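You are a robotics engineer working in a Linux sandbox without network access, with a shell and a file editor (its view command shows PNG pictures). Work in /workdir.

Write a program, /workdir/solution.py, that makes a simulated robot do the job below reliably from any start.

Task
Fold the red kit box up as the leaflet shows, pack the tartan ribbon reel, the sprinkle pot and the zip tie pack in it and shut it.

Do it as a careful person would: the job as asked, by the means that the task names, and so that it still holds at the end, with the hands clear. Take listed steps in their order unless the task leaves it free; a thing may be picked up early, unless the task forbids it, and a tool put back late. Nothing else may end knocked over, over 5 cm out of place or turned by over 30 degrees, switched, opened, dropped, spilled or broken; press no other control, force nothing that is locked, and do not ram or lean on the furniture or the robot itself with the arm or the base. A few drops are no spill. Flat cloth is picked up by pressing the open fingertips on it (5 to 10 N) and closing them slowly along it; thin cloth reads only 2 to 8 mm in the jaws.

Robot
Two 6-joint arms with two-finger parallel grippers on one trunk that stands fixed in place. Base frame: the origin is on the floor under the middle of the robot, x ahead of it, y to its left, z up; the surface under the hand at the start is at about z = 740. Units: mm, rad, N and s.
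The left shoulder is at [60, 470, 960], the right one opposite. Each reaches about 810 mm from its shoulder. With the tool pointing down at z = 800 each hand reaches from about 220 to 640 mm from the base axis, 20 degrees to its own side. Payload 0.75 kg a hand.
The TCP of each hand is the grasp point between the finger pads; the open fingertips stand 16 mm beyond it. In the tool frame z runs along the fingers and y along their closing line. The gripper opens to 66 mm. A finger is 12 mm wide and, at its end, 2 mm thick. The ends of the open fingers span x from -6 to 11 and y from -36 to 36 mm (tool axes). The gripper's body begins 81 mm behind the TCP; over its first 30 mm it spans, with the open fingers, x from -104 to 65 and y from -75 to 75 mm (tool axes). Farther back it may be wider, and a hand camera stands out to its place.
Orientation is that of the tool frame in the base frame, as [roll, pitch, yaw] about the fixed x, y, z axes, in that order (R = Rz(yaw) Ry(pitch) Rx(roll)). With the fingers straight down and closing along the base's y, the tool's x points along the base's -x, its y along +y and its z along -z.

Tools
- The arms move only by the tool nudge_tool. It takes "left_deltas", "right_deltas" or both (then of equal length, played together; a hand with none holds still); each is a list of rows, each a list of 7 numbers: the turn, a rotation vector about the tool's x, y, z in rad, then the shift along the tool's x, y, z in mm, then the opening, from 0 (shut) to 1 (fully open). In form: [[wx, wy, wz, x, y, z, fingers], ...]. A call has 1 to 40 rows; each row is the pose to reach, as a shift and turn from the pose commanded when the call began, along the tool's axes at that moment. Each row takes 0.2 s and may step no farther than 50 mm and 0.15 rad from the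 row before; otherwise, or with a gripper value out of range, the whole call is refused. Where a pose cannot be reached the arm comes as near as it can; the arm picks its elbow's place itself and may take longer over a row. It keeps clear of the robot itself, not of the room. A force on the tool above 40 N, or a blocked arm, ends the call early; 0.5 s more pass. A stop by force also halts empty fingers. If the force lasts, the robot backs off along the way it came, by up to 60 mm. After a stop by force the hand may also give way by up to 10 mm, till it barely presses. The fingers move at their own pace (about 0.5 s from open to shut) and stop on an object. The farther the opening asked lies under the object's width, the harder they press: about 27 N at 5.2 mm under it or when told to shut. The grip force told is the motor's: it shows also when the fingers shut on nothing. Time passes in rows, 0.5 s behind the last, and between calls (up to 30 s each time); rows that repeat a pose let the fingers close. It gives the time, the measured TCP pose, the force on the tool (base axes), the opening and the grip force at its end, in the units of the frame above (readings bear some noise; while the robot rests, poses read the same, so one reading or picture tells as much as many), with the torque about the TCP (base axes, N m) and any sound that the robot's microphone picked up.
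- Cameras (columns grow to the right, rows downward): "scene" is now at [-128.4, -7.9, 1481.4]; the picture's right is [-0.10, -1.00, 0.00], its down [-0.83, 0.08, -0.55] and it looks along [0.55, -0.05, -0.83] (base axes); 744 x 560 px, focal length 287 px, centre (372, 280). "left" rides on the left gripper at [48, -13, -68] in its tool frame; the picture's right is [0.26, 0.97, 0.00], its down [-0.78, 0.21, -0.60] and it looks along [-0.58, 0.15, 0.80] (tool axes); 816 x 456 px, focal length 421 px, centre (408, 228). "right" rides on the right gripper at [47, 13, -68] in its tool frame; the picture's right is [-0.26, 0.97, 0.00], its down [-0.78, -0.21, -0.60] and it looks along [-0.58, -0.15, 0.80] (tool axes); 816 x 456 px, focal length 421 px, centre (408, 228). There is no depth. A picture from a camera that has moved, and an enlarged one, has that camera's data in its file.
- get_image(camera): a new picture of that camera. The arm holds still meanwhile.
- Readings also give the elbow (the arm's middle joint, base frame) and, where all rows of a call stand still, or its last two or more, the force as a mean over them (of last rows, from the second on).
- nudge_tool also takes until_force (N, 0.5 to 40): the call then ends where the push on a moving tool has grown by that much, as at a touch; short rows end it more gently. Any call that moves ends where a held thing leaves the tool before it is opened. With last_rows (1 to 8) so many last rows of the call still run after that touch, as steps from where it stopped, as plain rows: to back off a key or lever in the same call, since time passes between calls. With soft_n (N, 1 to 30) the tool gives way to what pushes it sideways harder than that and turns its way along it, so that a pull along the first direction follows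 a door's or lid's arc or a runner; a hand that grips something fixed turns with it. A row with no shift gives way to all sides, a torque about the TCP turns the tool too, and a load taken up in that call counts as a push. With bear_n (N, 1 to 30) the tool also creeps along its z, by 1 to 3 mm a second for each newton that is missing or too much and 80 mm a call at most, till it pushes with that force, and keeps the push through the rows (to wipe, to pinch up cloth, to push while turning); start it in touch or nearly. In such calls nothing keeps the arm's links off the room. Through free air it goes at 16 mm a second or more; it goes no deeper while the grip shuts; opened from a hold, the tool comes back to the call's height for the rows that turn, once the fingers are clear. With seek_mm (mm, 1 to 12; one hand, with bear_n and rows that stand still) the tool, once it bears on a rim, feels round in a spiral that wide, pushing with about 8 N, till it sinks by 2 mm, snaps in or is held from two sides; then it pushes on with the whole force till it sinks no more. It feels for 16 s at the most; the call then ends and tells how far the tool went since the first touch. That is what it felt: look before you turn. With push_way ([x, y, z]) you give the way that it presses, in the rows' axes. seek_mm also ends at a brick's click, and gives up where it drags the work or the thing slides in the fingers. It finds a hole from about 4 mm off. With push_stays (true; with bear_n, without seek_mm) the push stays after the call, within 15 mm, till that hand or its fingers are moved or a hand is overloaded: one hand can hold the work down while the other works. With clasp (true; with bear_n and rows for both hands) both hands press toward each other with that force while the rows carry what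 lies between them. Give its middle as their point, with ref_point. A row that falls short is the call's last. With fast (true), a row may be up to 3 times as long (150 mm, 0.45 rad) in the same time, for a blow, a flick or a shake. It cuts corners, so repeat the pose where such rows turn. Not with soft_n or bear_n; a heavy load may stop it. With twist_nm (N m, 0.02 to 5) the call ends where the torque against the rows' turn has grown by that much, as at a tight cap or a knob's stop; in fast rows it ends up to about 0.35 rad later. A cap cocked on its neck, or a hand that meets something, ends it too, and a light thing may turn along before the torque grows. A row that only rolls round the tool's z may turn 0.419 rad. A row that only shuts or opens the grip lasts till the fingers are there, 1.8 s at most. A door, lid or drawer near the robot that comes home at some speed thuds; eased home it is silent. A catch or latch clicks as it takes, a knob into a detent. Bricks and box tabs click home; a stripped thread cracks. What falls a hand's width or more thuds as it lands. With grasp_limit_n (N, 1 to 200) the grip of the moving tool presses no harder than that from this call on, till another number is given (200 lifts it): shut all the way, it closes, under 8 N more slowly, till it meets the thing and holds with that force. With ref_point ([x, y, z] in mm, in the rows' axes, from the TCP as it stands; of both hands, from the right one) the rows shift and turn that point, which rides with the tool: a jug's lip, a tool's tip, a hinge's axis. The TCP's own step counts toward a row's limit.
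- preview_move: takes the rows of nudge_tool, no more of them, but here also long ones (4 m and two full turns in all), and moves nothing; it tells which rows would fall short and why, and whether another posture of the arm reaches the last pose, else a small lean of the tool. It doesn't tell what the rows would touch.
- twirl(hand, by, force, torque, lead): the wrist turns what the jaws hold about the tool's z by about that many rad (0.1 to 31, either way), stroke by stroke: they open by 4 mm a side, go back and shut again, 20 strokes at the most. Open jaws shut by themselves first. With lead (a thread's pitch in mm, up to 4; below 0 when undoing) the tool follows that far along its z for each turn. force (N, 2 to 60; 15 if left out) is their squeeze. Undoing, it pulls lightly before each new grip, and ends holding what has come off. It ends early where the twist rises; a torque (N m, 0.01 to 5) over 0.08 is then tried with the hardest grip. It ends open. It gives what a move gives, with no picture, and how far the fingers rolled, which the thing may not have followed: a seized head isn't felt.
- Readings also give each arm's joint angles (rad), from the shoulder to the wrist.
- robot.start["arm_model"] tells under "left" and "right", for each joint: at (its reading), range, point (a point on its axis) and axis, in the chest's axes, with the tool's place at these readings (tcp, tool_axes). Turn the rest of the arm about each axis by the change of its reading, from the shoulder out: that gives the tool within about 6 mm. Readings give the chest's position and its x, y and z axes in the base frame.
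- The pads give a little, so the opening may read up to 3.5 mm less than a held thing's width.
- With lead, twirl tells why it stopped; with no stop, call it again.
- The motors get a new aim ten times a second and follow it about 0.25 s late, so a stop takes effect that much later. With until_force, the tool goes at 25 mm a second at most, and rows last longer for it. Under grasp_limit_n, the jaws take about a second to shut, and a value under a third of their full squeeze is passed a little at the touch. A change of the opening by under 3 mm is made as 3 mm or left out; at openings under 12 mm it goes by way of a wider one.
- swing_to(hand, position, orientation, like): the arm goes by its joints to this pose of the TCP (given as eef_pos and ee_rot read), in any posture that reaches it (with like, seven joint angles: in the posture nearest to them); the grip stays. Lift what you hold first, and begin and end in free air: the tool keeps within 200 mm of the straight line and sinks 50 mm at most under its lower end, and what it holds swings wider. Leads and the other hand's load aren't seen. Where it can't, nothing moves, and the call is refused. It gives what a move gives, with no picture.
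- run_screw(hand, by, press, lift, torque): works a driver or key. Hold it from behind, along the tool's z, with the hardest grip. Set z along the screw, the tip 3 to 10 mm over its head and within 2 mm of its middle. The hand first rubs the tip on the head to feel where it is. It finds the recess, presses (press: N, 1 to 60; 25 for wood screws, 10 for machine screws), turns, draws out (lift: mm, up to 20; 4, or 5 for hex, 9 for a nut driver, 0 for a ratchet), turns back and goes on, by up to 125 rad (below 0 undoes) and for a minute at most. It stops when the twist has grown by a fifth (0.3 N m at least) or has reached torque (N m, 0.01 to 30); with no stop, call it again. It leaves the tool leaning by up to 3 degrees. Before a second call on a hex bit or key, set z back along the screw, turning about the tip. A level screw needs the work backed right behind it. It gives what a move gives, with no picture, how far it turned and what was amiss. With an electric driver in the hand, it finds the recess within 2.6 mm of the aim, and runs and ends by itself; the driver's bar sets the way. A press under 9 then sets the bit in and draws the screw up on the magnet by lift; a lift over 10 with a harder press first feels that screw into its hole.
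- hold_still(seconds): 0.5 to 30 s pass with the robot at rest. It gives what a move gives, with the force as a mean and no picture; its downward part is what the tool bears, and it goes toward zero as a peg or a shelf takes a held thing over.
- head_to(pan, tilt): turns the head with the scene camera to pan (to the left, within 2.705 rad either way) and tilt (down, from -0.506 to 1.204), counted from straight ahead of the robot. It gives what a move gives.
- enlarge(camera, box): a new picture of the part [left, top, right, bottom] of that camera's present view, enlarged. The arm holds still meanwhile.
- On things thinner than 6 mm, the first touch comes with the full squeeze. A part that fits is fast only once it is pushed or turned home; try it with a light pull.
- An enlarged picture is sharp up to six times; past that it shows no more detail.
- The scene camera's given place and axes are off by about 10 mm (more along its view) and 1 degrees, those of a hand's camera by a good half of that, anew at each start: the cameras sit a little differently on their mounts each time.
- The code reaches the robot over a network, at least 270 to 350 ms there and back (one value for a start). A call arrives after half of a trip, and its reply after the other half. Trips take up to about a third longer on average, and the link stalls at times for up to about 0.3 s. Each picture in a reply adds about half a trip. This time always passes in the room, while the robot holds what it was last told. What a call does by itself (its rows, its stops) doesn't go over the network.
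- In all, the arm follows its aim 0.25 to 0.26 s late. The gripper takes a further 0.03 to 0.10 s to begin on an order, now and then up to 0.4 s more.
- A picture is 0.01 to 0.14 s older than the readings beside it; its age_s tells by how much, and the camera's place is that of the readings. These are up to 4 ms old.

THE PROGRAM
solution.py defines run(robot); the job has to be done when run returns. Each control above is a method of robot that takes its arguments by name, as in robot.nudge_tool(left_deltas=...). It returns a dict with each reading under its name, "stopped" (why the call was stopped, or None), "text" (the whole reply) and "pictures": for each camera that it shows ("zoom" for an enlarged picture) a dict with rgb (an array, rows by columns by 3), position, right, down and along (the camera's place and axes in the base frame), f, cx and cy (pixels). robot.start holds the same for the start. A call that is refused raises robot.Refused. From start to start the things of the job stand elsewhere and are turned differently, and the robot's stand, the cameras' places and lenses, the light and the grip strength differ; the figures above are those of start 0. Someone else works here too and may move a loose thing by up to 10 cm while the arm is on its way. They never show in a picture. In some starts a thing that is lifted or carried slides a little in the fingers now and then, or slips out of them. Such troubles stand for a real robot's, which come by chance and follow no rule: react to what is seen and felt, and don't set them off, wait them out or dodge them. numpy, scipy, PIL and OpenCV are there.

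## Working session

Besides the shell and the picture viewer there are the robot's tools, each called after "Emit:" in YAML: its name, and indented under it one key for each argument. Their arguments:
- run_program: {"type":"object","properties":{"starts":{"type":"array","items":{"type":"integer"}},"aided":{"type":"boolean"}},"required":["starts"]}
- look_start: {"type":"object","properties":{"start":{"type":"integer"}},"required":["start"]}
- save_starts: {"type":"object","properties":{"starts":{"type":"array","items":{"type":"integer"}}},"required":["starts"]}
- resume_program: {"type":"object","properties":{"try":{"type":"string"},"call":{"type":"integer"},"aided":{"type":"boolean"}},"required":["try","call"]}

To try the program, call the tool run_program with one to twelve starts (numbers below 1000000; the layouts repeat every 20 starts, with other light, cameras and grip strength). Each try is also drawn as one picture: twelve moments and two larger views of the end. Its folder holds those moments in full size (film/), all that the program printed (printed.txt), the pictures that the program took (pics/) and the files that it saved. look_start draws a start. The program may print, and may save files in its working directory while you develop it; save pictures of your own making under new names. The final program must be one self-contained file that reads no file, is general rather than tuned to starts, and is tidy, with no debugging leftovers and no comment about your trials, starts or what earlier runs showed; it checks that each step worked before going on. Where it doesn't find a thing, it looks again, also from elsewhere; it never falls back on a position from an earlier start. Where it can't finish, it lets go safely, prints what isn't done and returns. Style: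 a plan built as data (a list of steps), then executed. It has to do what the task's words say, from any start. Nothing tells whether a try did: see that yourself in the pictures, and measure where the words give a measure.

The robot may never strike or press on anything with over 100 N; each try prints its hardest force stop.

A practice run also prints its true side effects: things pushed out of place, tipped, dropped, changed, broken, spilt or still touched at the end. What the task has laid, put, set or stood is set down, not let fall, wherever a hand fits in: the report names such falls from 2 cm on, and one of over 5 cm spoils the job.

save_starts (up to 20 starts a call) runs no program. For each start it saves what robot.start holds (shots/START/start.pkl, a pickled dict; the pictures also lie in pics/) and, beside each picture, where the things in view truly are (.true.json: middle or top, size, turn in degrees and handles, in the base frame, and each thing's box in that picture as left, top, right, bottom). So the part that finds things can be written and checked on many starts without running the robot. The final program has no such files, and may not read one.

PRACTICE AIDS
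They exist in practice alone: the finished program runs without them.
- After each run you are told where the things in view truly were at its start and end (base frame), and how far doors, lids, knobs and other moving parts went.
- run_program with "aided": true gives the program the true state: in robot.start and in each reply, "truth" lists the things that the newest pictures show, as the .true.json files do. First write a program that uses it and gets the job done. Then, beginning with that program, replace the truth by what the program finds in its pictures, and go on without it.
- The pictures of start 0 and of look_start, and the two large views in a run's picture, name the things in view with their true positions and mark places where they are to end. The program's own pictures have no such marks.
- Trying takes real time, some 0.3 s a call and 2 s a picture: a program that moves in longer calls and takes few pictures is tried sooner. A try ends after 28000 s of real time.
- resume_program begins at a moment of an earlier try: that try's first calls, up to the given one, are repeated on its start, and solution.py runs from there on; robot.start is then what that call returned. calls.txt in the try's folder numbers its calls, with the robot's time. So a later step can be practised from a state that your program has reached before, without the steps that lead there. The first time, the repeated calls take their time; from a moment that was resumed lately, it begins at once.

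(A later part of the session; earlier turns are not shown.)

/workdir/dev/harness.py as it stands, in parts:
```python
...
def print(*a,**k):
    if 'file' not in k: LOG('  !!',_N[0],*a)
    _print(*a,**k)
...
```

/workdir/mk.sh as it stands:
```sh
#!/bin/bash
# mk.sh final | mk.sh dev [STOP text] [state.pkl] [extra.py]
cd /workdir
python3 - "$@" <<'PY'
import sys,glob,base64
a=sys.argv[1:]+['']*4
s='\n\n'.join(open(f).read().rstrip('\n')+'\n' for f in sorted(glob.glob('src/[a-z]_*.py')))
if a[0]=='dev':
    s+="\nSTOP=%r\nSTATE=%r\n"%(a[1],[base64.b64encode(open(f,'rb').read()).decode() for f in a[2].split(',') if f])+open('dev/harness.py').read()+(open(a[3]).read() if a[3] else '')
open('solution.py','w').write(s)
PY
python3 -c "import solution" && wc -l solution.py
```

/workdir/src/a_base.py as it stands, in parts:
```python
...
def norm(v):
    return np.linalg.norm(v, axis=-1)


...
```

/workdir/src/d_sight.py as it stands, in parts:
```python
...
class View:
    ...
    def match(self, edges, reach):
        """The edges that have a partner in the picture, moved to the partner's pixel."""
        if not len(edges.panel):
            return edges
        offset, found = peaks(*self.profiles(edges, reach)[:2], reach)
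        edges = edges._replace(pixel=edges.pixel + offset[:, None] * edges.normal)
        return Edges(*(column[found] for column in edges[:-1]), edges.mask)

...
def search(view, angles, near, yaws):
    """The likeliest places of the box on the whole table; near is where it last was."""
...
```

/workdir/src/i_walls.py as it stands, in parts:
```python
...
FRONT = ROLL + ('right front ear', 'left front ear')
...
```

View /tmp/packed.png

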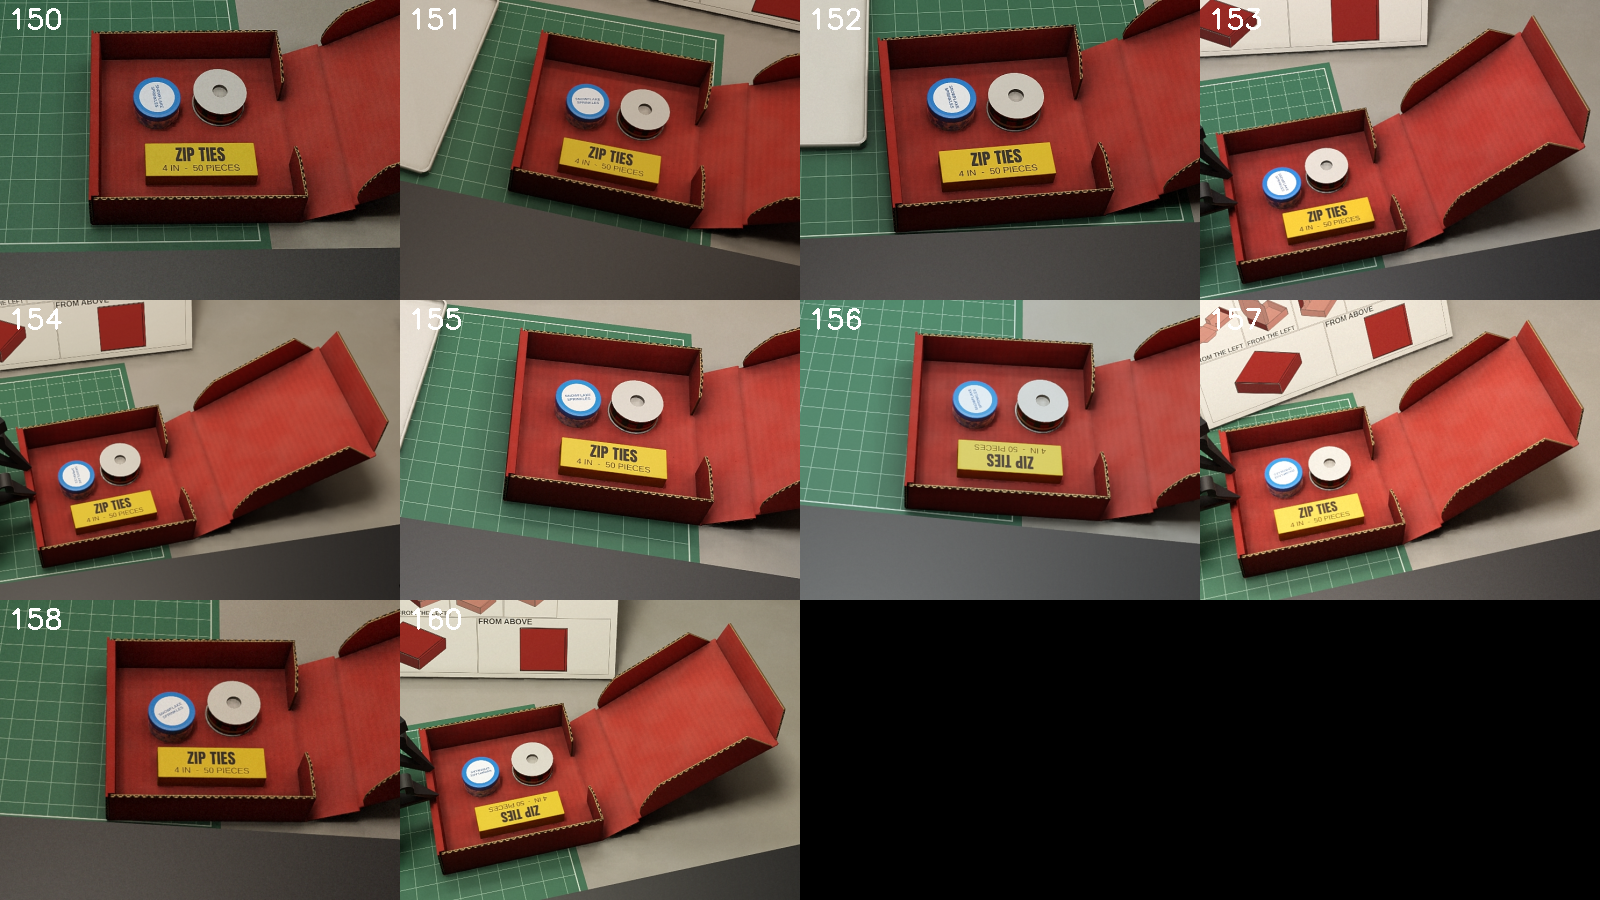

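```bash
cd /workdir && cat > dev/forces.py <<'E'
import sys,glob,re,numpy as np
for run in sys.argv[1:]:
  for d in sorted(glob.glob('/workdir/runs/%s_start*'%run)):
    try: L=open(d+'/detail.txt').read().split('\n')
    except: continue
    step=None; best={}
    for l in L:
        m=re.match(r'([A-Z][A-Z ]+) try',l)
        if m: step=m[1]; continue
        if not re.match(r'\d+ (nudg|hold)',l) or step not in('RAISE THE FRONT WALL','TUCK THE INNER WALL IN'): continue
        for part in l.split('|')[1:]:
            F=np.array(re.search(r'F (\S+) (\S+) (\S+)',part).groups(),float); k=(step[:4],part.strip()[0])
            if np.linalg.norm(F)>best.get(k,(0,))[0]: best[k]=(np.linalg.norm(F),l.split()[0],F.astype(int).tolist())
    print(d.split('/')[-1],'  '.join('%s %s %2.0f@%s %s'%(*k,v[0],v[1],str(v[2]).replace(' ','')) for k,v in sorted(best.items())))
E
python3 dev/forces.py 107 120
```

```text
107_start130 RAIS l 27@321 [8,-20,16]  RAIS r 27@331 [3,12,24]  TUCK l 30@384 [9,-11,26]  TUCK r 22@386 [-1,-1,22]
107_start131 RAIS l 23@185 [9,-19,9]  RAIS r 32@188 [-3,-1,32]  TUCK l 28@233 [0,-2,28]  TUCK r 26@232 [-2,-2,26]
107_start132 RAIS l 32@244 [9,-31,3]  RAIS r 29@244 [0,10,27]  TUCK l 28@279 [-10,26,-3]  TUCK r 22@267 [3,13,18]
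107_start133 RAIS l 27@234 [10,-22,12]  RAIS r 30@244 [1,9,29]  TUCK l 34@272 [9,-18,27]  TUCK r 26@265 [1,2,26]
107_start134 RAIS l 22@213 [8,-19,8]  RAIS r 28@222 [3,8,27]  TUCK l 31@240 [9,-15,25]  TUCK r 23@235 [-2,-3,23]
107_start135 RAIS l 22@220 [7,-18,11]  RAIS r 31@223 [2,11,29]  TUCK l 28@259 [8,-13,24]  TUCK r 26@258 [-3,-4,26]
107_start136 RAIS l 28@219 [11,-22,14]  RAIS r 30@232 [4,13,27]  TUCK l 30@255 [9,-13,26]  TUCK r 26@250 [-1,0,26]
107_start137 RAIS l 25@221 [8,-22,8]  RAIS r 29@225 [1,7,28]  TUCK l 26@260 [7,-12,22]  TUCK r 22@246 [8,11,17]
107_start138 RAIS l 23@208 [10,-18,11]  RAIS r 29@205 [-4,-5,28]  TUCK l 32@244 [11,-15,26]  TUCK r 24@239 [-1,-4,24]
107_start139 RAIS l 33@224 [11,-31,4]  RAIS r 35@211 [-2,3,35]  TUCK l 30@281 [5,-15,26]  TUCK r 27@274 [-2,-1,27]
120_start140 RAIS l 21@216 [7,-17,11]  RAIS r 26@224 [-3,-6,25]  TUCK l 28@243 [8,-12,24]  TUCK r 21@251 [0,-1,21]
120_start141 RAIS l 24@239 [7,-22,8]  RAIS r 32@243 [3,11,30]  TUCK l 32@276 [9,-17,26]  TUCK r 25@275 [1,-1,25]
120_start142 RAIS l 24@219 [11,-19,10]  RAIS r 28@223 [4,14,24]  TUCK l 32@248 [10,-15,26]  TUCK r 24@243 [-4,-3,23]
120_start143 RAIS l 27@276 [9,-23,10]  RAIS r 28@282 [-3,-2,28]  TUCK l 29@333 [8,-12,25]  TUCK r 26@320 [7,15,20]
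120_start144 RAIS l 25@242 [10,-21,8]  RAIS r 27@248 [-1,-4,27]  TUCK l 32@300 [12,-17,24]  TUCK r 27@283 [0,-1,27]
120_start145 
120_start146 RAIS l 25@196 [9,-21,10]  RAIS r 32@207 [2,4,32]  TUCK l 33@235 [9,-15,28]  TUCK r 24@220 [6,14,18]
120_start147 RAIS l 23@225 [8,-19,10]  RAIS r 31@227 [6,13,27]  TUCK l 27@243 [8,-12,23]  TUCK r 22@250 [0,0,22]
120_start148 RAIS l 28@225 [11,-24,8]  RAIS r 33@228 [2,10,31]  TUCK l 29@262 [4,-11,26]  TUCK r 25@249 [4,14,20]
120_start149 RAIS l 29@231 [11,-24,12]  RAIS r 30@242 [0,5,30]  TUCK l 25@268 [7,-14,20]  TUCK r 21@266 [-1,-2,21]
```

```bash
cd /workdir && ./mk.sh dev "lift the lid"
```

```text
2526 solution.py
```

Emit:
run_program:
  starts: [151,152,153,155,158]
  aided: true

```text
start 151: the program ran to its end; ended at 695 s after 259 calls; force stops 0; side effects: kit box is still touched; picture: runs/129_start151/film.png
truly, at the start (base frame, mm): red kit box middle [304.0, -124.0, 741.0], turned 161.0 degrees; tartan ribbon reel middle [292.0, 197.0, 756.0], turned -96.0 degrees; red kit box inside top [304.0, -126.0, 743.0], turned 161.0 degrees; sprinkle pot middle [376.0, 188.0, 757.0], turned -96.0 degrees; zip tie pack middle [461.0, 179.0, 754.0], turned -96.0 degrees; trims tray middle [381.0, 188.0, 746.0], turned -96.0 degrees; red kit box inner wall middle [366.0, 50.0, 741.0], turned to 0.0 degrees (shut 90.0, open 0.0); red kit box wall top middle [356.0, 23.0, 741.0], turned to -0.0 degrees (shut 90.0, open 0.0); towel middle [430.0, 383.0, 761.0], its own corners [[564.0, 397.0, 742.0], [491.0, 445.0, 741.0], [295.0, 319.0, 763.0], [421.0, 398.0, 783.0]], 21% lying open; red kit box front wall middle [347.0, -4.0, 741.0], turned to -0.0 degrees (shut 90.0, open 0.0); red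 kit box left side middle [420.0, -165.0, 741.0], turned to 0.0 degrees (shut 90.0, open 0.0); red kit box back wall middle [262.0, -244.0, 741.0], turned to -0.0 degrees (shut 90.0, open 0.0); red kit box right front ear middle [232.0, 37.0, 741.0], turned to -0.0 degrees (shut 90.0, open 0.0); red kit box right side middle [189.0, -83.0, 741.0], turned to 0.0 degrees (shut 90.0, open 0.0); red kit box left back ear middle [377.0, -284.0, 741.0], turned to 0.0 degrees (shut 90.0, open 0.0); red kit box left front ear middle [462.0, -44.0, 741.0], turned to -0.0 degrees (shut 90.0, open 0.0)
truly, at the end (base frame, mm): red kit box middle [362.0, -93.0, 741.0], turned 178.0 degrees; tartan ribbon reel middle [292.0, 197.0, 756.0], turned -96.0 degrees; red kit box inside top [362.0, -95.0, 743.0], turned 178.0 degrees; sprinkle pot middle [376.0, 188.0, 757.0], turned -96.0 degrees; zip tie pack middle [461.0, 179.0, 754.0], turned -96.0 degrees; red kit box wall top middle [365.0, 5.0, 793.0], turned to 87.7 degrees (shut 90.0, open 0.0); red kit box right back ear middle [290.0, -189.0, 767.0], turned to 89.8 degrees (shut 90.0, open 0.0); red kit box back wall middle [357.0, -221.0, 742.0], turned to 0.0 degrees (shut 90.0, open 0.0); red kit box inner wall middle [365.0, 1.0, 768.0], turned to 91.5 degrees (shut 90.0, open 0.0); red kit box front wall middle [366.0, 8.0, 767.0], turned to 89.4 degrees (shut 90.0, open 0.0); red kit box left back ear middle [425.0, -193.0, 766.0], turned to 91.7 degrees (shut 90.0, open 0.0); red kit box left front ear middle [432.0, 2.0, 766.0], turned to 89.6 degrees (shut 90.0, open 0.0); red kit box right front ear middle [299.0, 7.0, 767.0], turned to 89.6 degrees (shut 90.0, open 0.0); red kit box right side middle [265.0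, -90.0, 767.0], turned to 90.4 degrees (shut 90.0, open 0.0); red kit box left side middle [458.0, -97.0, 767.0], turned to 91.2 degrees (shut 90.0, open 0.0); red kit box lid middle [352.0, -343.0, 742.0], turned to -0.0 degrees (shut 90.0, open 0.0)
truly, parts that move: red kit box inner wall turns from 90 (shut) to 0 (open) degrees: 0 at the start, -1.5 to 102.6 on the way, 91.5 at the end; red kit box wall top turns from 90 (shut) to 0 (open) degrees: -0 at the start, -0.1 to 97.9 on the way, 87.7 at the end; red kit box front wall turns from 90 (shut) to 0 (open) degrees: -0 at the start, -0 to 89.9 on the way, 89.4 at the end; red kit box left side turns from 90 (shut) to 0 (open) degrees: 0 at the start, 0 to 162.5 on the way, 91.2 at the end; red kit box back wall turns from 90 (shut) to 0 (open) degrees: -0 at the start, -0.2 to -0 on the way, 0 at the end; red kit box right front ear turns from 90 (shut) to 0 (open) degrees: -0 at the start, -45.2 to 147.9 on the way, 89.6 at the end; red kit box right side turns from 90 (shut) to 0 (open) degrees: 0 at the start, 0 to 152.3 on the way, 90.4 at the end; red kit box left back ear turns from 90 (shut) to 0 (open) degrees: 0 at the start, -78.8 to 137.5 on the way, 91.7 at the end

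start 152: the program ran to its end; ended at 839 s after 324 calls; force stops 0; side effects: kit box is still touched; picture: runs/129_start152/film.png
truly, at the start (base frame, mm): red kit box middle [331.0, -275.0, 741.0], turned 170.0 degrees; tartan ribbon reel middle [374.0, 95.0, 756.0], turned -92.0 degrees; red kit box inside top [330.0, -276.0, 743.0], turned 170.0 degrees; sprinkle pot middle [458.0, 92.0, 757.0], turned -92.0 degrees; zip tie pack middle [543.0, 89.0, 754.0], turned -92.0 degrees; red kit box front wall middle [352.0, -149.0, 741.0], turned to -0.0 degrees (shut 90.0, open 0.0); red kit box wall top middle [357.0, -121.0, 741.0], turned to -0.0 degrees (shut 90.0, open 0.0); red kit box right front ear middle [232.0, -129.0, 741.0], turned to -0.0 degrees (shut 90.0, open 0.0); red kit box inner wall middle [362.0, -93.0, 741.0], turned to 0.0 degrees (shut 90.0, open 0.0); red kit box right side middle [210.0, -254.0, 741.0], turned to -0.0 degrees (shut 90.0, open 0.0); red kit box left front ear middle [472.0, -169.0, 741.0], turned to -0.0 degrees (shut 90.0, open 0.0); red kit box left side middle [451.0, -295.0, 741.0], turned to 0.0 degrees (shut 90.0, open 0.0); trims tray middle [463.0, 92.0, 746.0], turned -92.0 degrees; red kit box back wall middle [310.0, -400.0, 741.0], turned to -0.0 degrees (shut 90.0, open 0.0); red kit box left back ear middle [430.0, -420.0, 741.0], turned to 0.0 degrees (shut 90.0, open 0.0); towel middle [480.0, 283.0, 761.0], its own corners [[614.0, 297.0, 742.0], [541.0, 345.0, 741.0], [345.0, 219.0, 763.0], [471.0, 298.0, 783.0]], 21% lying open
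truly, at the end (base frame, mm): red kit box middle [338.0, -126.0, 741.0], turned 178.0 degrees; tartan ribbon reel middle [374.0, 95.0, 756.0], turned -92.0 degrees; red kit box inside top [338.0, -127.0, 743.0], turned 178.0 degrees; sprinkle pot middle [458.0, 92.0, 757.0], turned -92.0 degrees; zip tie pack middle [543.0, 89.0, 754.0], turned -92.0 degrees; red kit box wall top middle [340.0, -27.0, 793.0], turned to 90.0 degrees (shut 90.0, open 0.0); red kit box right back ear middle [267.0, -222.0, 767.0], turned to 89.7 degrees (shut 90.0, open 0.0); red kit box back wall middle [334.0, -253.0, 741.0], turned to 0.0 degrees (shut 90.0, open 0.0); red kit box inner wall middle [340.0, -31.0, 767.0], turned to 89.2 degrees (shut 90.0, open 0.0); red kit box front wall middle [340.0, -24.0, 767.0], turned to 89.4 degrees (shut 90.0, open 0.0); red kit box left back ear middle [403.0, -225.0, 767.0], turned to 92.0 degrees (shut 90.0, open 0.0); red kit box right side middle [241.0, -123.0, 767.0], turned to 90.1 degrees (shut 90.0, open 0.0); red kit box left front ear middle [407.0, -29.0, 767.0], turned to 89.6 degrees (shut 90.0, open 0.0); red kit box left side middle [434.0, -128.0, 767.0], turned to 90.2 degrees (shut 90.0, open 0.0); red kit box lid middle [331.0, -375.0, 741.0], turned to -0.0 degrees (shut 90.0, open 0.0); red kit box right lid wing middle [219.0, -375.0, 742.0], turned to 0.1 degrees (shut 90.0, open 0.0)
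truly, parts that move: red kit box front wall turns from 90 (shut) to 0 (open) degrees: -0 at the start, -0 to 90.1 on the way, 89.4 at the end; red kit box wall top turns from 90 (shut) to 0 (open) degrees: -0 at the start, -0.4 to 96.4 on the way, 90 at the end; red kit box right front ear turns from 90 (shut) to 0 (open) degrees: -0 at the start, -47.7 to 144.6 on the way, 89.6 at the end; red kit box inner wall turns from 90 (shut) to 0 (open) degrees: 0 at the start, -0.4 to 103.5 on the way, 89.2 at the end; red kit box right side turns from 90 (shut) to 0 (open) degrees: -0 at the start, -0 to 152.9 on the way, 90.1 at the end; red kit box left front ear turns from 90 (shut) to 0 (open) degrees: -0 at the start, -78.7 to 138.5 on the way, 89.6 at the end; red kit box left side turns from 90 (shut) to 0 (open) degrees: 0 at the start, 0 to 162.4 on the way, 90.2 at the end; red kit box back wall turns from 90 (shut) to 0 (open) degrees: -0 at the start, -0 to -0 on the way, 0 at the end

start 153: the program ran to its end; ended at 730 s after 277 calls; force stops 0; side effects: kit box is still touched; picture: runs/129_start153/film.png
truly, at the start (base frame, mm): red kit box middle [331.0, -87.0, 741.0], turned 160.0 degrees; tartan ribbon reel middle [303.0, 220.0, 756.0], turned -89.0 degrees; red kit box inside top [330.0, -88.0, 743.0], turned 160.0 degrees; sprinkle pot middle [388.0, 221.0, 757.0], turned -89.0 degrees; zip tie pack middle [473.0, 223.0, 754.0], turned -89.0 degrees; red kit box front wall middle [374.0, 33.0, 741.0], turned to -0.0 degrees (shut 90.0, open 0.0); red kit box left side middle [446.0, -128.0, 741.0], turned to 0.0 degrees (shut 90.0, open 0.0); red kit box wall top middle [384.0, 60.0, 741.0], turned to -0.0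 degrees (shut 90.0, open 0.0); red kit box right side middle [216.0, -45.0, 741.0], turned to 0.0 degrees (shut 90.0, open 0.0); red kit box left front ear middle [489.0, -8.0, 741.0], turned to -0.0 degrees (shut 90.0, open 0.0); red kit box inner wall middle [393.0, 87.0, 741.0], turned to -0.0 degrees (shut 90.0, open 0.0); red kit box back wall middle [288.0, -206.0, 741.0], turned to -0.0 degrees (shut 90.0, open 0.0); red kit box right front ear middle [259.0, 75.0, 741.0], turned to 0.0 degrees (shut 90.0, open 0.0); trims tray middle [393.0, 222.0, 746.0], turned -89.0 degrees; red kit box left back ear middle [403.0, -247.0, 741.0], turned to 0.0 degrees (shut 90.0, open 0.0); towel middle [480.0, 433.0, 761.0], its own corners [[614.0, 447.0, 742.0], [541.0, 495.0, 741.0], [345.0, 369.0, 763.0], [471.0, 448.0, 783.0]], 21% lying open
truly, at the end (base frame, mm): red kit box middle [348.0, -103.0, 741.0], turned -179.0 degrees; tartan ribbon reel middle [303.0, 221.0, 756.0], turned -89.0 degrees; red kit box inside top [348.0, -104.0, 743.0], turned -179.0 degrees; sprinkle pot middle [388.0, 222.0, 757.0], turned -89.0 degrees; zip tie pack middle [473.0, 223.0, 754.0], turned -89.0 degrees; red kit box wall top middle [346.0, -4.0, 793.0], turned to 87.5 degrees (shut 90.0, open 0.0); red kit box right back ear middle [282.0, -202.0, 767.0], turned to 89.8 degrees (shut 90.0, open 0.0); red kit box back wall middle [350.0, -230.0, 742.0], turned to 0.0 degrees (shut 90.0, open 0.0); red kit box inner wall middle [346.0, -8.0, 768.0], turned to 91.7 degrees (shut 90.0, open 0.0); red kit box front wall middle [346.0, -1.0, 767.0], turned to 89.4 degrees (shut 90.0, open 0.0); red kit box left back ear middle [417.0, -198.0, 767.0], turned to 92.1 degrees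 (shut 90.0, open 0.0); red kit box right front ear middle [279.0, -5.0, 767.0], turned to 89.6 degrees (shut 90.0, open 0.0); red kit box left front ear middle [413.0, -3.0, 767.0], turned to 89.6 degrees (shut 90.0, open 0.0); red kit box right side middle [252.0, -104.0, 767.0], turned to 90.2 degrees (shut 90.0, open 0.0); red kit box left side middle [444.0, -101.0, 767.0], turned to 90.5 degrees (shut 90.0, open 0.0); red kit box lid middle [352.0, -352.0, 742.0], turned to -0.0 degrees (shut 90.0, open 0.0)
truly, parts that move: red kit box front wall turns from 90 (shut) to 0 (open) degrees: -0 at the start, -0 to 90.5 on the way, 89.4 at the end; red kit box left side turns from 90 (shut) to 0 (open) degrees: 0 at the start, 0 to 162.3 on the way, 90.5 at the end; red kit box wall top turns from 90 (shut) to 0 (open) degrees: -0 at the start, -0.1 to 91.4 on the way, 87.5 at the end; red kit box right side turns from 90 (shut) to 0 (open) degrees: 0 at the start, 0 to 153.5 on the way, 90.2 at the end; red kit box left front ear turns from 90 (shut) to 0 (open) degrees: -0 at the start, -78.3 to 135.9 on the way, 89.6 at the end; red kit box inner wall turns from 90 (shut) to 0 (open) degrees: -0 at the start, -1.5 to 108.5 on the way, 91.7 at the end; red kit box back wall turns from 90 (shut) to 0 (open) degrees: -0 at the start, -0.2 to 0.1 on the way, 0 at the end; red kit box right front ear turns from 90 (shut) to 0 (open) degrees: 0 at the start, -49.4 to 144.3 on the way, 89.6 at the end

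start 155: the program ran to its end; ended at 753 s after 287 calls; force stops 0; side effects: kit box is still touched; picture: runs/129_start155/film.png
truly, at the start (base frame, mm): red kit box middle [375.0, -117.0, 741.0], turned -165.0 degrees; tartan ribbon reel middle [300.0, 203.0, 756.0], turned -95.0 degrees; red kit box inside top [376.0, -119.0, 743.0], turned -165.0 degrees; sprinkle pot middle [385.0, 196.0, 757.0], turned -95.0 degrees; zip tie pack middle [470.0, 189.0, 754.0], turned -95.0 degrees; towel middle [430.0, 383.0, 761.0], its own corners [[564.0, 398.0, 742.0], [491.0, 445.0, 741.0], [295.0, 319.0, 763.0], [420.0, 398.0, 783.0]], 21% lying open; red kit box right side middle [257.0, -149.0, 741.0], turned to 0.0 degrees (shut 90.0, open 0.0); red kit box right front ear middle [224.0, -26.0, 741.0], turned to -0.0 degrees (shut 90.0, open 0.0); trims tray middle [390.0, 196.0, 746.0], turned -95.0 degrees; red kit box front wall middle [342.0, 5.0, 741.0], turned to -0.0 degrees (shut 90.0, open 0.0); red kit box wall top middle [335.0, 33.0, 741.0], turned to -0.0 degrees (shut 90.0, open 0.0); red kit box inner wall middle [328.0, 61.0, 741.0], turned to 0.0 degrees (shut 90.0, open 0.0); red kit box right back ear middle [290.0, -271.0, 741.0], turned to 0.0 degrees (shut 90.0, open 0.0); red kit box back wall middle [408.0, -240.0, 741.0], turned to -0.0 degrees (shut 90.0, open 0.0); red kit box left side middle [493.0, -86.0, 741.0], turned to 0.0 degrees (shut 90.0, open 0.0); red kit box left front ear middle [460.0, 37.0, 741.0], turned to -0.0 degrees (shut 90.0, open 0.0)
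truly, at the end (base frame, mm): red kit box middle [359.0, -94.0, 741.0], turned 180.0 degrees; tartan ribbon reel middle [300.0, 203.0, 756.0], turned -95.0 degrees; red kit box inside top [359.0, -96.0, 743.0], turned 180.0 degrees; sprinkle pot middle [385.0, 196.0, 757.0], turned -95.0 degrees; zip tie pack middle [470.0, 189.0, 754.0], turned -95.0 degrees; red kit box wall top middle [360.0, 4.0, 793.0], turned to 90.1 degrees (shut 90.0, open 0.0); red kit box right back ear middle [291.0, -193.0, 767.0], turned to 88.8 degrees (shut 90.0, open 0.0); red kit box back wall middle [358.0, -222.0, 741.0], turned to 0.0 degrees (shut 90.0, open 0.0); red kit box front wall middle [360.0, 7.0, 767.0], turned to 89.4 degrees (shut 90.0, open 0.0); red kit box inner wall middle [360.0, 0.0, 767.0], turned to 89.1 degrees (shut 90.0, open 0.0); red kit box left back ear middle [426.0, -192.0, 767.0], turned to 92.2 degrees (shut 90.0, open 0.0); red kit box left front ear middle [427.0, 3.0, 767.0], turned to 89.6 degrees (shut 90.0, open 0.0); red kit box right side middle [263.0, -94.0, 767.0], turned to 90.2 degrees (shut 90.0, open 0.0); red kit box left side middle [456.0, -95.0, 767.0], turned to 90.3 degrees (shut 90.0, open 0.0); red kit box lid middle [357.0, -344.0, 741.0], turned to -0.0 degrees (shut 90.0, open 0.0); red kit box right lid wing middle [245.0, -346.0, 742.0], turned to 0.0 degrees (shut 90.0, open 0.0)
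truly, parts that move: red kit box right side turns from 90 (shut) to 0 (open) degrees: 0 at the start, 0 to 152.8 on the way, 90.2 at the end; red kit box right front ear turns from 90 (shut) to 0 (open) degrees: -0 at the start, -47.1 to 148.8 on the way, 89.6 at the end; red kit box front wall turns from 90 (shut) to 0 (open) degrees: -0 at the start, -0 to 89.9 on the way, 89.4 at the end; red kit box wall top turns from 90 (shut) to 0 (open) degrees: -0 at the start, -0.4 to 97.8 on the way, 90.1 at the end; red kit box inner wall turns from 90 (shut) to 0 (open) degrees: 0 at the start, -1.5 to 109.2 on the way, 89.1 at the end; red kit box right back ear turns from 90 (shut) to 0 (open) degrees: 0 at the start, -47.5 to 142.6 on the way, 88.8 at the end; red kit box back wall turns from 90 (shut) to 0 (open) degrees: -0 at the start, -0.3 to 0.1 on the way, 0 at the end; red kit box left side turns from 90 (shut) to 0 (open) degrees: 0 at the start, 0 to 162 on the way, 90.3 at the end

start 158: the program ran to its end; ended at 651 s after 246 calls; force stops 0; side effects: kit box is still touched; picture: runs/129_start158/film.png
truly, at the start (base frame, mm): red kit box middle [416.0, -93.0, 741.0], turned 151.0 degrees; tartan ribbon reel middle [302.0, 284.0, 756.0], turned -82.0 degrees; red kit box inside top [415.0, -94.0, 743.0], turned 151.0 degrees; sprinkle pot middle [386.0, 296.0, 757.0], turned -82.0 degrees; zip tie pack middle [470.0, 309.0, 754.0], turned -82.0 degrees; red kit box right side middle [309.0, -33.0, 741.0], turned to 0.0 degrees (shut 90.0, open 0.0); red kit box right front ear middle [371.0, 78.0, 741.0], turned to -0.0 degrees (shut 90.0, open 0.0); red kit box right back ear middle [248.0, -144.0, 741.0],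 turned to 0.0 degrees (shut 90.0, open 0.0); red kit box front wall middle [478.0, 18.0, 741.0], turned to -0.0 degrees (shut 90.0, open 0.0); red kit box wall top middle [492.0, 44.0, 741.0], turned to -0.0 degrees (shut 90.0, open 0.0); red kit box back wall middle [354.0, -204.0, 741.0], turned to -0.0 degrees (shut 90.0, open 0.0); red kit box inner wall middle [505.0, 69.0, 741.0], turned to 0.0 degrees (shut 90.0, open 0.0); trims tray middle [391.0, 297.0, 746.0], turned -82.0 degrees; red kit box right lid wing middle [195.0, -259.0, 741.0], turned to 0.0 degrees (shut 90.0, open 0.0); red kit box left side middle [523.0, -152.0, 741.0], turned to 0.0 degrees (shut 90.0, open 0.0); red kit box left front ear middle [584.0, -41.0, 741.0], turned to -0.0 degrees (shut 90.0, open 0.0)
truly, at the end (base frame, mm): red kit box middle [369.0, -75.0, 741.0], turned 177.0 degrees; tartan ribbon reel middle [302.0, 284.0, 756.0], turned -82.0 degrees; red kit box inside top [368.0, -76.0, 743.0], turned 177.0 degrees; sprinkle pot middle [386.0, 296.0, 757.0], turned -82.0 degrees; zip tie pack middle [470.0, 309.0, 754.0], turned -82.0 degrees; red kit box right back ear middle [296.0, -169.0, 767.0], turned to 89.7 degrees (shut 90.0, open 0.0); red kit box back wall middle [362.0, -202.0, 742.0], turned to 0.0 degrees (shut 90.0, open 0.0); red kit box right side middle [272.0, -70.0, 767.0], turned to 90.1 degrees (shut 90.0, open 0.0); red kit box left side middle [465.0, -80.0, 767.0], turned to 90.8 degrees (shut 90.0, open 0.0); red kit box inner wall middle [373.0, 20.0, 767.0], turned to 88.4 degrees (shut 90.0, open 0.0); red kit box wall top middle [374.0, 24.0, 792.0], turned to 90.8 degrees (shut 90.0, open 0.0); red kit box front wall middle [374.0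, 27.0, 767.0], turned to 89.4 degrees (shut 90.0, open 0.0); red kit box right front ear middle [307.0, 27.0, 767.0], turned to 89.6 degrees (shut 90.0, open 0.0); red kit box lid middle [356.0, -324.0, 742.0], turned to -0.1 degrees (shut 90.0, open 0.0); red kit box left front ear middle [440.0, 20.0, 767.0], turned to 89.6 degrees (shut 90.0, open 0.0); red kit box right lid wing middle [243.0, -321.0, 742.0], turned to 0.1 degrees (shut 90.0, open 0.0)
truly, parts that move: red kit box right side turns from 90 (shut) to 0 (open) degrees: 0 at the start, 0 to 155.3 on the way, 90.1 at the end; red kit box right front ear turns from 90 (shut) to 0 (open) degrees: -0 at the start, -55.8 to 143 on the way, 89.6 at the end; red kit box right back ear turns from 90 (shut) to 0 (open) degrees: 0 at the start, -56.2 to 138.4 on the way, 89.7 at the end; red kit box front wall turns from 90 (shut) to 0 (open) degrees: -0 at the start, -0 to 89.9 on the way, 89.4 at the end; red kit box wall top turns from 90 (shut) to 0 (open) degrees: -0 at the start, -0.1 to 96.7 on the way, 90.8 at the end; red kit box back wall turns from 90 (shut) to 0 (open) degrees: -0 at the start, -0 to 0.1 on the way, 0 at the end; red kit box inner wall turns from 90 (shut) to 0 (open) degrees: 0 at the start, 0 to 103.9 on the way, 88.4 at the end; red kit box right lid wing turns from 90 (shut) to 0 (open) degrees: 0 at the start, 0 to 0.1 on the way, 0.1 at the end
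```

```bash
cd /workdir && ./mk.sh final && cmp solution.py dev/keep/solution_128.py && python3 dev/forces.py 129 && for s in 151 152 153 155 158; do echo $s $(grep -E "^(RAISE|TUCK|STOP)" runs/129_start$s/log.txt | awk '{print $1,$(NF-2)}') $(grep -m1 calib runs/129_start$s/log.txt | cut -c1-14); done; sed -n '/^RAISE THE FRONT/,/^TUCK/p' runs/129_start155/detail.txt | cut -c1-200 | head -48
```

```text
2406 solution.py
129_start151 RAIS l 25@200 [9,-20,11]  RAIS r 32@219 [1,8,31]  TUCK l 27@248 [3,-5,26]  TUCK r 26@241 [-3,-3,26]
129_start152 RAIS l 35@256 [11,-33,3]  RAIS r 30@247 [4,13,27]  TUCK l 29@315 [7,-14,24]  TUCK r 26@304 [3,14,22]
129_start153 RAIS l 24@224 [10,-20,8]  RAIS r 29@221 [-2,-2,29]  TUCK l 30@258 [10,-18,22]  TUCK r 28@246 [0,-1,28]
129_start155 RAIS l 24@241 [9,-20,9]  RAIS r 30@233 [0,12,27]  TUCK l 26@278 [7,-11,23]  TUCK r 25@267 [5,15,20]
129_start158 RAIS l 26@208 [11,-20,13]  RAIS r 29@214 [-2,-5,28]  TUCK l 30@235 [11,-14,24]  TUCK r 22@230 [-3,-6,21]
151 RAISE 192 TUCK 226 STOP STOP 259 calib 0.63 (
152 RAISE 209 RAISE 263 TUCK 295 STOP STOP 324 calib 0.65 (
153 RAISE 209 TUCK 241 STOP STOP 277 calib 0.57 (
155 RAISE 215 TUCK 258 STOP STOP 287 calib 0.80 (
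158 RAISE 200 TUCK 225 STOP STOP 246 calib 0.59 (
RAISE THE FRONT WALL try 0 call 215 t 587
  slide 215 341 -101 181.1 -> 350 -126 181.1 ['r(0,30)']
216 nudg t591 | r5 at -5 54 29 short 1 -1 0 push 0 0 0 F 1 2 -6 gap 60 grip 0.1
217 nudg t593 | r7 at -6 30 53 short 1 -0 2 push 0 0 0 F 4 8 1 gap 0 grip 19.3
  look 218 341 -102 181.0 err 1.4 3.3 0.2 
219 nudg t595 | r2 at -5 30 21 short -1 -1 2 push 0 0 0 F -0 -0 4 gap 0 grip 19.6
220 nudg t597 | r6 at -5 30 3 short -0 -1 1 push 0 0 -11 F -4 -5 19 gap 0 grip 19.5
221 nudg t598 | r4 at -11 53 3 short -2 1 1 push 0 0 -11 F -4 -10 2 gap 0 grip 18.9
  look 222 347 -120 180.9 err 1.6 3.6 0.2 
223 nudg t600 | r1 at -7 41 3 short -3 1 1 push 0 0 -11 F -4 -9 -0 gap 0 grip 19.6
  look 224 350 -124 180.9 err 1.6 3.2 0.2 
225 nudg t602 | r5 at -4 36 30 short -1 0 -1 push 0 0 0 F 1 2 -6 gap 0 grip 19.5
  plan 225 l 1.3 (20,0,-1,(22,14,22)) r 0.6 (20,65) cpu 2.0
226 nudg t609 | r28 at 13 61 55 short 2 2 -1 push 0 0 0 F -6 -6 -4 gap 60 grip 0.1
  look 227 350 -125 180.9 err 1.8 3.4 0.2 
228 nudg t611 | r2 at 15 64 23 short 1 -2 0 push 0 0 0 F -3 -2 3 gap 60 grip 0.1
229 nudg t613 | r8 at 16 65 4 short -0 -3 0 push 0 0 -19 F -1 -1 27 gap 60 grip 0.0
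  look 230 350 -125 180.9 err 1.8 3.4 0.2 
231 nudg t620 | l29 at 19 -189 51 short 1 1 1 push 0 0 0 F 4 -4 5 gap 62 grip 0.0 | r0 at 16 66 4 short -0 -3 0 push 0 0 -19 F -1 -2 25 gap 60 grip 0.0
232 nudg t624 | l13 at 22 -177 13 short -2 -2 -2 push -0 10 -3 F 8 -20 9 gap 64 grip 4.2 | r13 at 16 65 4 short -0 -3 1 push 0 -6 -19 F -1 4 27 gap 60 grip 0.7
233 nudg t626 | l2 at 21 -175 17 short -1 -3 -1 push -0 13 6 F -1 -16 -7 gap 65 grip 9.5 | r2 at 16 66 3 short -0 -3 1 push -0 -8 -19 F -0 12 27 gap 61 grip 2.0
234 nudg t627 | l3 at 20 -174 27 short 0 -3 -3 push 0 11 4 F 3 -16 -6 gap 64 grip 5.9 | r3 at 16 66 3 short -0 -3 1 push -0 -6 -19 F -0 5 29 gap 60 grip 0.0
235 nudg t629 | l3 at 22 -157 46 short -2 -18 -15 push -0 12 4 F 0 -1 -7 gap 61 grip 0.1 | r3 at 16 65 4 short -0 -3 0 push 0 -7 -19 F -0 5 27 gap 60 grip 0.4
236 nudg t630 | l5 at 21 -160 54 short -1 -10 -10 push -0 5 3 F 2 -2 -6 gap 61 grip 0.0 | r5 at 16 65 4 short -0 -2 0 push 0 -3 -19 F -1 -0 29 gap 60 grip 0.2
237 nudg t633 | l7 at 21 -151 66 short -1 -8 -6 push -0 5 2 F 7 -12 1 gap 61 grip 0.0 | r7 at 16 65 4 short -0 -2 0 push -0 -3 -19 F -0 -1 29 gap 60 grip 0.3
238 nudg t639 | l29 at 19 -190 61 short 1 -1 0 push 0 0 0 F -7 9 -4 gap 61 grip 0.1 | r29 at 16 65 4 short -0 -2 0 push 0 0 -19 F -4 -4 27 gap 60 grip 0.8
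  look 239 351 -126 180.5 err 1.8 3.6 0.1 fw=-1/0 wt=1/-0
240 nudg t641 | l2 at 20 -188 52 short 0 0 -0 push 0 0 0 F 6 -8 3 gap 61 grip 0.0 | r0 at 17 64 4 short -0 -2 0 push 0 0 -19 F -5 -5 25 gap 60 grip 0.0
241 nudg t645 | l13 at 21 -177 12 short -1 -2 -2 push -0 10 -3 F 9 -20 9 gap 63 grip 3.8 | r13 at 17 65 3 short -0 -2 1 push 0 -6 -19 F 3 8 22 gap 60 grip 0.7
242 nudg t646 | l2 at 19 -175 17 short 1 -3 -1 push 0 13 6 F 3 -18 -8 gap 64 grip 7.2 | r2 at 17 65 4 short -0 -3 1 push 0 -8 -19 F 4 13 23 gap 61 grip 2.0
243 nudg t647 | l3 at 19 -174 27 short 1 -4 -4 push -0 12 5 F 3 -17 -6 gap 64 grip 6.4 | r3 at 16 65 3 short -0 -3 1 push 0 -7 -19 F 2 9 26 gap 61 grip 1.8
244 nudg t649 | l3 at 18 -169 40 short 2 -5 -8 push -0 11 4 F 2 -14 -4 gap 63 grip 5.2 | r3 at 16 65 3 short -0 -3 1 push 0 -7 -19 F 0 7 27 gap 61 grip 1.9
245 nudg t651 | l5 at 18 -159 56 short 2 -11 -12 push -0 12 4 F 1 -9 -3 gap 62 grip 3.3 | r5 at 16 65 3 short -0 -3 1 push -0 -7 -19 F -0 7 27 gap 61 grip 1.3
246 nudg t653 | l7 at 23 -144 73 short -3 -15 -12 push -0 11 3 F 7 -10 0 gap 61 grip 0.1 | r7 at 16 65 3 short -0 -3 1 push -0 -6 -19 F -2 5 28 gap 61 grip 1.8
247 nudg t660 | l29 at 19 -190 61 short 1 -0 1 push 0 0 0 F -8 9 -5 gap 61 grip 0.1 | r29 at 16 65 4 short -0 -3 1 push 0 0 -19 F -1 -1 28 gap 61 grip 1.6
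  look 248 352 -127 180.1 err 1.7 3.4 0.2 fw=-1/-0 wt=6/6
249 nudg t662 | l2 at 19 -187 51 short 1 -0 1 push 0 0 0 F 6 -8 3 gap 61 grip 0.1 | r0 at 17 64 4 short -0 -3 1 push 0 0 -19 F -1 -2 28 gap 61 grip 1.6
250 nudg t665 | l13 at 22 -176 13 short -2 -3 -2 push 0 10 -3 F 8 -17 6 gap 62 grip 3.2 | r13 at 17 64 3 short -0 -3 1 push -0 -6 -19 F 3 10 21 gap 60 grip 1.1
251 nudg t666 | l2 at 19 -164 30 short 1 -14 -14 push -0 13 6 F 0 -4 -6 gap 62 grip 1.2 | r2 at 17 64 3 short -0 -2 1 push 0 -8 -19 F 1 9 26 gap 60 grip 0.1
252 nudg t668 | l3 at 20 -168 30 short -0 -10 -7 push 0 5 3 F -0 1 -7 gap 62 grip 0.8 | r3 at 17 63 4 short -0 -2 1 push -0 -3 -19 F 1 2 28 gap 60 grip 0.1
253 nudg t669 | l3 at 20 -169 35 short 0 -6 -4 push -0 5 3 F 1 -2 -8 gap 62 grip 1.2 | r3 at 17 63 4 short -1 -2 1 push 0 -3 -19 F 1 1 26 gap 60 grip 0.0
254 nudg t671 | l5 at 21 -164 47 short -1 -6 -4 push 0 5 3 F -0 -3 -9 gap 62 grip 0.7 | r5 at 17 63 4 short -1 -2 1 push 0 -3 -19 F 2 2 27 gap 60 grip 0.0
255 nudg t673 | l7 at 21 -154 64 short -1 -5 -4 push -0 5 2 F 8 -13 0 gap 62 grip 1.1 | r7 at 17 63 4 short -1 -2 1 push 0 -3 -19 F 1 3 26 gap 60 grip 0.0
256 nudg t680 | l29 at 20 -190 61 short 0 -1 0 push 0 0 0 F -7 9 -4 gap 61 grip 0.1 | r29 at 17 63 4 short -1 -2 1 push 0 0 -19 F -1 -3 29 gap 60 grip 0.1
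  look 257 353 -127 179.9 err 2.2 3.3 0.2 fw=33/34 wt=10/9
  look 258 353 -127 179.9 err 2.2 3.3 0.1 fw=33/34 wt=10/9
TUCK THE INNER WALL IN try 0 call 258 t 680
```

Emit:
run_program:
  starts: [159,161]
  aided: false

```text
start 159: the program ran to its end; ended at 899 s after 370 calls; force stops 4, the hardest at 45 N; side effects: none; picture: runs/130_start159/film.png
truly, at the start (base frame, mm): red kit box middle [439.0, -287.0, 741.0], turned 179.0 degrees; tartan ribbon reel middle [375.0, 73.0, 756.0], turned -87.0 degrees; red kit box inside top [439.0, -289.0, 743.0], turned 179.0 degrees; sprinkle pot middle [460.0, 77.0, 757.0], turned -87.0 degrees; zip tie pack middle [544.0, 81.0, 754.0], turned -87.0 degrees; red kit box right side middle [317.0, -284.0, 741.0], turned to 0.0 degrees (shut 90.0, open 0.0); red kit box right front ear middle [320.0, -156.0, 741.0], turned to -0.0 degrees (shut 90.0, open 0.0); trims tray middle [465.0, 77.0, 746.0], turned -87.0 degrees; red kit box front wall middle [442.0, -160.0, 741.0], turned to -0.0 degrees (shut 90.0, open 0.0); red kit box wall top middle [443.0, -131.0, 741.0], turned to -0.0 degrees (shut 90.0, open 0.0); red kit box right back ear middle [314.0, -411.0, 741.0], turned to 0.0 degrees (shut 90.0, open 0.0); red kit box inner wall middle [444.0, -103.0, 741.0], turned to 0.0 degrees (shut 90.0, open 0.0); red kit box back wall middle [436.0, -414.0, 741.0], turned to -0.0 degrees (shut 90.0, open 0.0); red kit box left side middle [561.0, -290.0, 741.0], turned to 0.0 degrees (shut 90.0, open 0.0); towel middle [530.0, 283.0, 761.0], its own corners [[664.0, 297.0, 742.0], [591.0, 345.0, 741.0], [395.0, 219.0, 763.0], [521.0, 298.0, 783.0]], 21% lying open; red kit box left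 front ear middle [564.0, -163.0, 741.0], turned to -0.0 degrees (shut 90.0, open 0.0)
truly, at the end (base frame, mm): red kit box middle [349.0, -243.0, 742.0], turned 177.0 degrees; tartan ribbon reel middle [375.0, 73.0, 756.0], turned -87.0 degrees; red kit box inside top [349.0, -245.0, 743.0], turned 177.0 degrees; sprinkle pot middle [460.0, 77.0, 757.0], turned -87.0 degrees; zip tie pack middle [544.0, 81.0, 754.0], turned -87.0 degrees; red kit box lid flap middle [332.0, -610.0, 742.0], turned to 0.0 degrees (shut 90.0, open 0.0); red kit box lid middle [337.0, -492.0, 741.0], turned to 0.0 degrees (shut 90.0, open 0.0); red kit box right lid wing middle [225.0, -491.0, 742.0], turned to 0.1 degrees (shut 90.0, open 0.0); red kit box left lid wing middle [449.0, -501.0, 742.0], turned to 0.1 degrees (shut 90.0, open 0.0); red kit box back wall middle [343.0, -370.0, 741.0], turned to -0.0 degrees (shut 90.0, open 0.0); red kit box right back ear middle [277.0, -338.0, 766.0], turned to 89.9 degrees (shut 90.0, open 0.0); red kit box left back ear middle [412.0, -342.0, 766.0], turned to 94.5 degrees (shut 90.0, open 0.0); towel middle [530.0, 283.0, 761.0], its own corners [[664.0, 297.0, 742.0], [591.0, 345.0, 741.0], [395.0, 219.0, 763.0], [521.0, 298.0, 783.0]], 21% lying open; red kit box right side middle [253.0, -239.0, 767.0], turned to 91.5 degrees (shut 90.0, open 0.0); red kit box left side middle [445.0, -248.0, 767.0], turned to 91.8 degrees (shut 90.0, open 0.0); red t-shirt middle [574.0, -853.0, 772.0], its own corners (two of the hem, then the upper outer ends) [[570.0, -774.0, 741.0], [578.0, -846.0, 741.0], [476.0, -902.0, 741.0], [651.0, -798.0, 741.0]], the middle of its top edge [551.0, -937.0, 745.0], 21% lying open
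truly, parts that move: red kit box right side turns from 90 (shut) to 0 (open) degrees: 0 at the start, 0 to 160.1 on the way, 91.5 at the end; red kit box right front ear turns from 90 (shut) to 0 (open) degrees: -0 at the start, -71.5 to 118.2 on the way, 86.3 at the end; red kit box front wall turns from 90 (shut) to 0 (open) degrees: -0 at the start, -0 to 2.5 on the way, 0.7 at the end; red kit box wall top turns from 90 (shut) to 0 (open) degrees: -0 at the start, -0.2 to 6.8 on the way, 1.2 at the end; red kit box right back ear turns from 90 (shut) to 0 (open) degrees: 0 at the start, -71.9 to 109.5 on the way, 89.9 at the end; red kit box inner wall turns from 90 (shut) to 0 (open) degrees: 0 at the start, -0.2 to 7.1 on the way, 1.3 at the end; red kit box back wall turns from 90 (shut) to 0 (open) degrees: -0 at the start, -0.1 to -0 on the way, -0 at the end; red kit box left side turns from 90 (shut) to 0 (open) degrees: 0 at the start, 0 to 162.6 on the way, 91.8 at the end
Trying to raise the front wall: a hand was blocked.
Trying to raise the front wall: a hand was blocked.
Trying to raise the front wall: a hand was blocked.
Trying to raise the front wall: a hand was blocked.
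Not done: raise the front wall; tuck the inner wall in; lift the lid off the table; raise the back wall; fold the right wing; fold the left wing; fold the flap; pack the tartan ribbon reel; pack the sprinkle pot; pack the zip tie pack; shut the lid.

start 161: the program ran to its end; ended at 1132 s after 388 calls; force stops 0; side effects: none; picture: runs/130_start161/film.png
truly, at the start (base frame, mm): red kit box middle [410.0, -230.0, 741.0], turned 165.0 degrees; tartan ribbon reel middle [326.0, 133.0, 756.0], turned -88.0 degrees; red kit box inside top [410.0, -231.0, 743.0], turned 165.0 degrees; sprinkle pot middle [411.0, 136.0, 757.0], turned -88.0 degrees; zip tie pack middle [496.0, 140.0, 754.0], turned -88.0 degrees; red kit box right side middle [292.0, -199.0, 741.0], turned to 0.0 degrees (shut 90.0, open 0.0); red kit box front wall middle [442.0, -107.0, 741.0], turned to -0.0 degrees (shut 90.0, open 0.0); red kit box right front ear middle [324.0, -76.0, 741.0], turned to -0.0 degrees (shut 90.0, open 0.0); red kit box wall top middle [449.0, -79.0, 741.0], turned to -0.0 degrees (shut 90.0, open 0.0); trims tray middle [416.0, 137.0, 746.0], turned -88.0 degrees; red kit box inner wall middle [456.0, -51.0, 741.0], turned to 0.0 degrees (shut 90.0, open 0.0); red kit box back wall middle [378.0, -353.0, 741.0], turned to -0.0 degrees (shut 90.0, open 0.0); red kit box left side middle [528.0, -261.0, 741.0], turned to 0.0 degrees (shut 90.0, open 0.0); red kit box right back ear middle [260.0, -322.0, 741.0], turned to 0.0 degrees (shut 90.0, open 0.0); red kit box left front ear middle [560.0, -137.0, 741.0], turned to -0.0 degrees (shut 90.0, open 0.0); red kit box left back ear middle [496.0, -383.0, 741.0], turned to 0.0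 degrees (shut 90.0, open 0.0)
truly, at the end (base frame, mm): red kit box middle [331.0, -66.0, 741.0], turned -179.0 degrees; tartan ribbon reel middle [364.0, -98.0, 755.0], turned -159.0 degrees; zip tie pack middle [291.0, -71.0, 753.0], turned -90.0 degrees; towel middle [480.0, 333.0, 761.0], its own corners [[614.0, 348.0, 742.0], [541.0, 395.0, 741.0], [345.0, 269.0, 763.0], [470.0, 348.0, 783.0]], 21% lying open; red t-shirt middle [525.0, -803.0, 772.0], its own corners (two of the hem, then the upper outer ends) [[520.0, -724.0, 741.0], [528.0, -796.0, 741.0], [426.0, -852.0, 741.0], [602.0, -748.0, 741.0]], the middle of its top edge [502.0, -887.0, 745.0], 21% lying open; trims tray middle [416.0, 137.0, 746.0], turned -88.0 degrees
truly, parts that move: red kit box right side turns from 90 (shut) to 0 (open) degrees: 0 at the start, 0 to 152.6 on the way, 90.2 at the end; red kit box front wall turns from 90 (shut) to 0 (open) degrees: -0 at the start, -0 to 90.5 on the way, 89.4 at the end; red kit box right front ear turns from 90 (shut) to 0 (open) degrees: -0 at the start, -46.5 to 121.6 on the way, 89.6 at the end; red kit box wall top turns from 90 (shut) to 0 (open) degrees: -0 at the start, -0.1 to 88.7 on the way, 88.6 at the end; red kit box inner wall turns from 90 (shut) to 0 (open) degrees: 0 at the start, 0 to 102.6 on the way, 90.6 at the end; red kit box back wall turns from 90 (shut) to 0 (open) degrees: -0 at the start, -0.1 to 90.5 on the way, 87.8 at the end; red kit box left side turns from 90 (shut) to 0 (open) degrees: 0 at the start, 0 to 162.2 on the way, 90.3 at the end; red kit box right back ear turns from 90 (shut) to 0 (open) degrees: 0 at the start, -47 to 145.3 on the way, 90.8 at the end
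```

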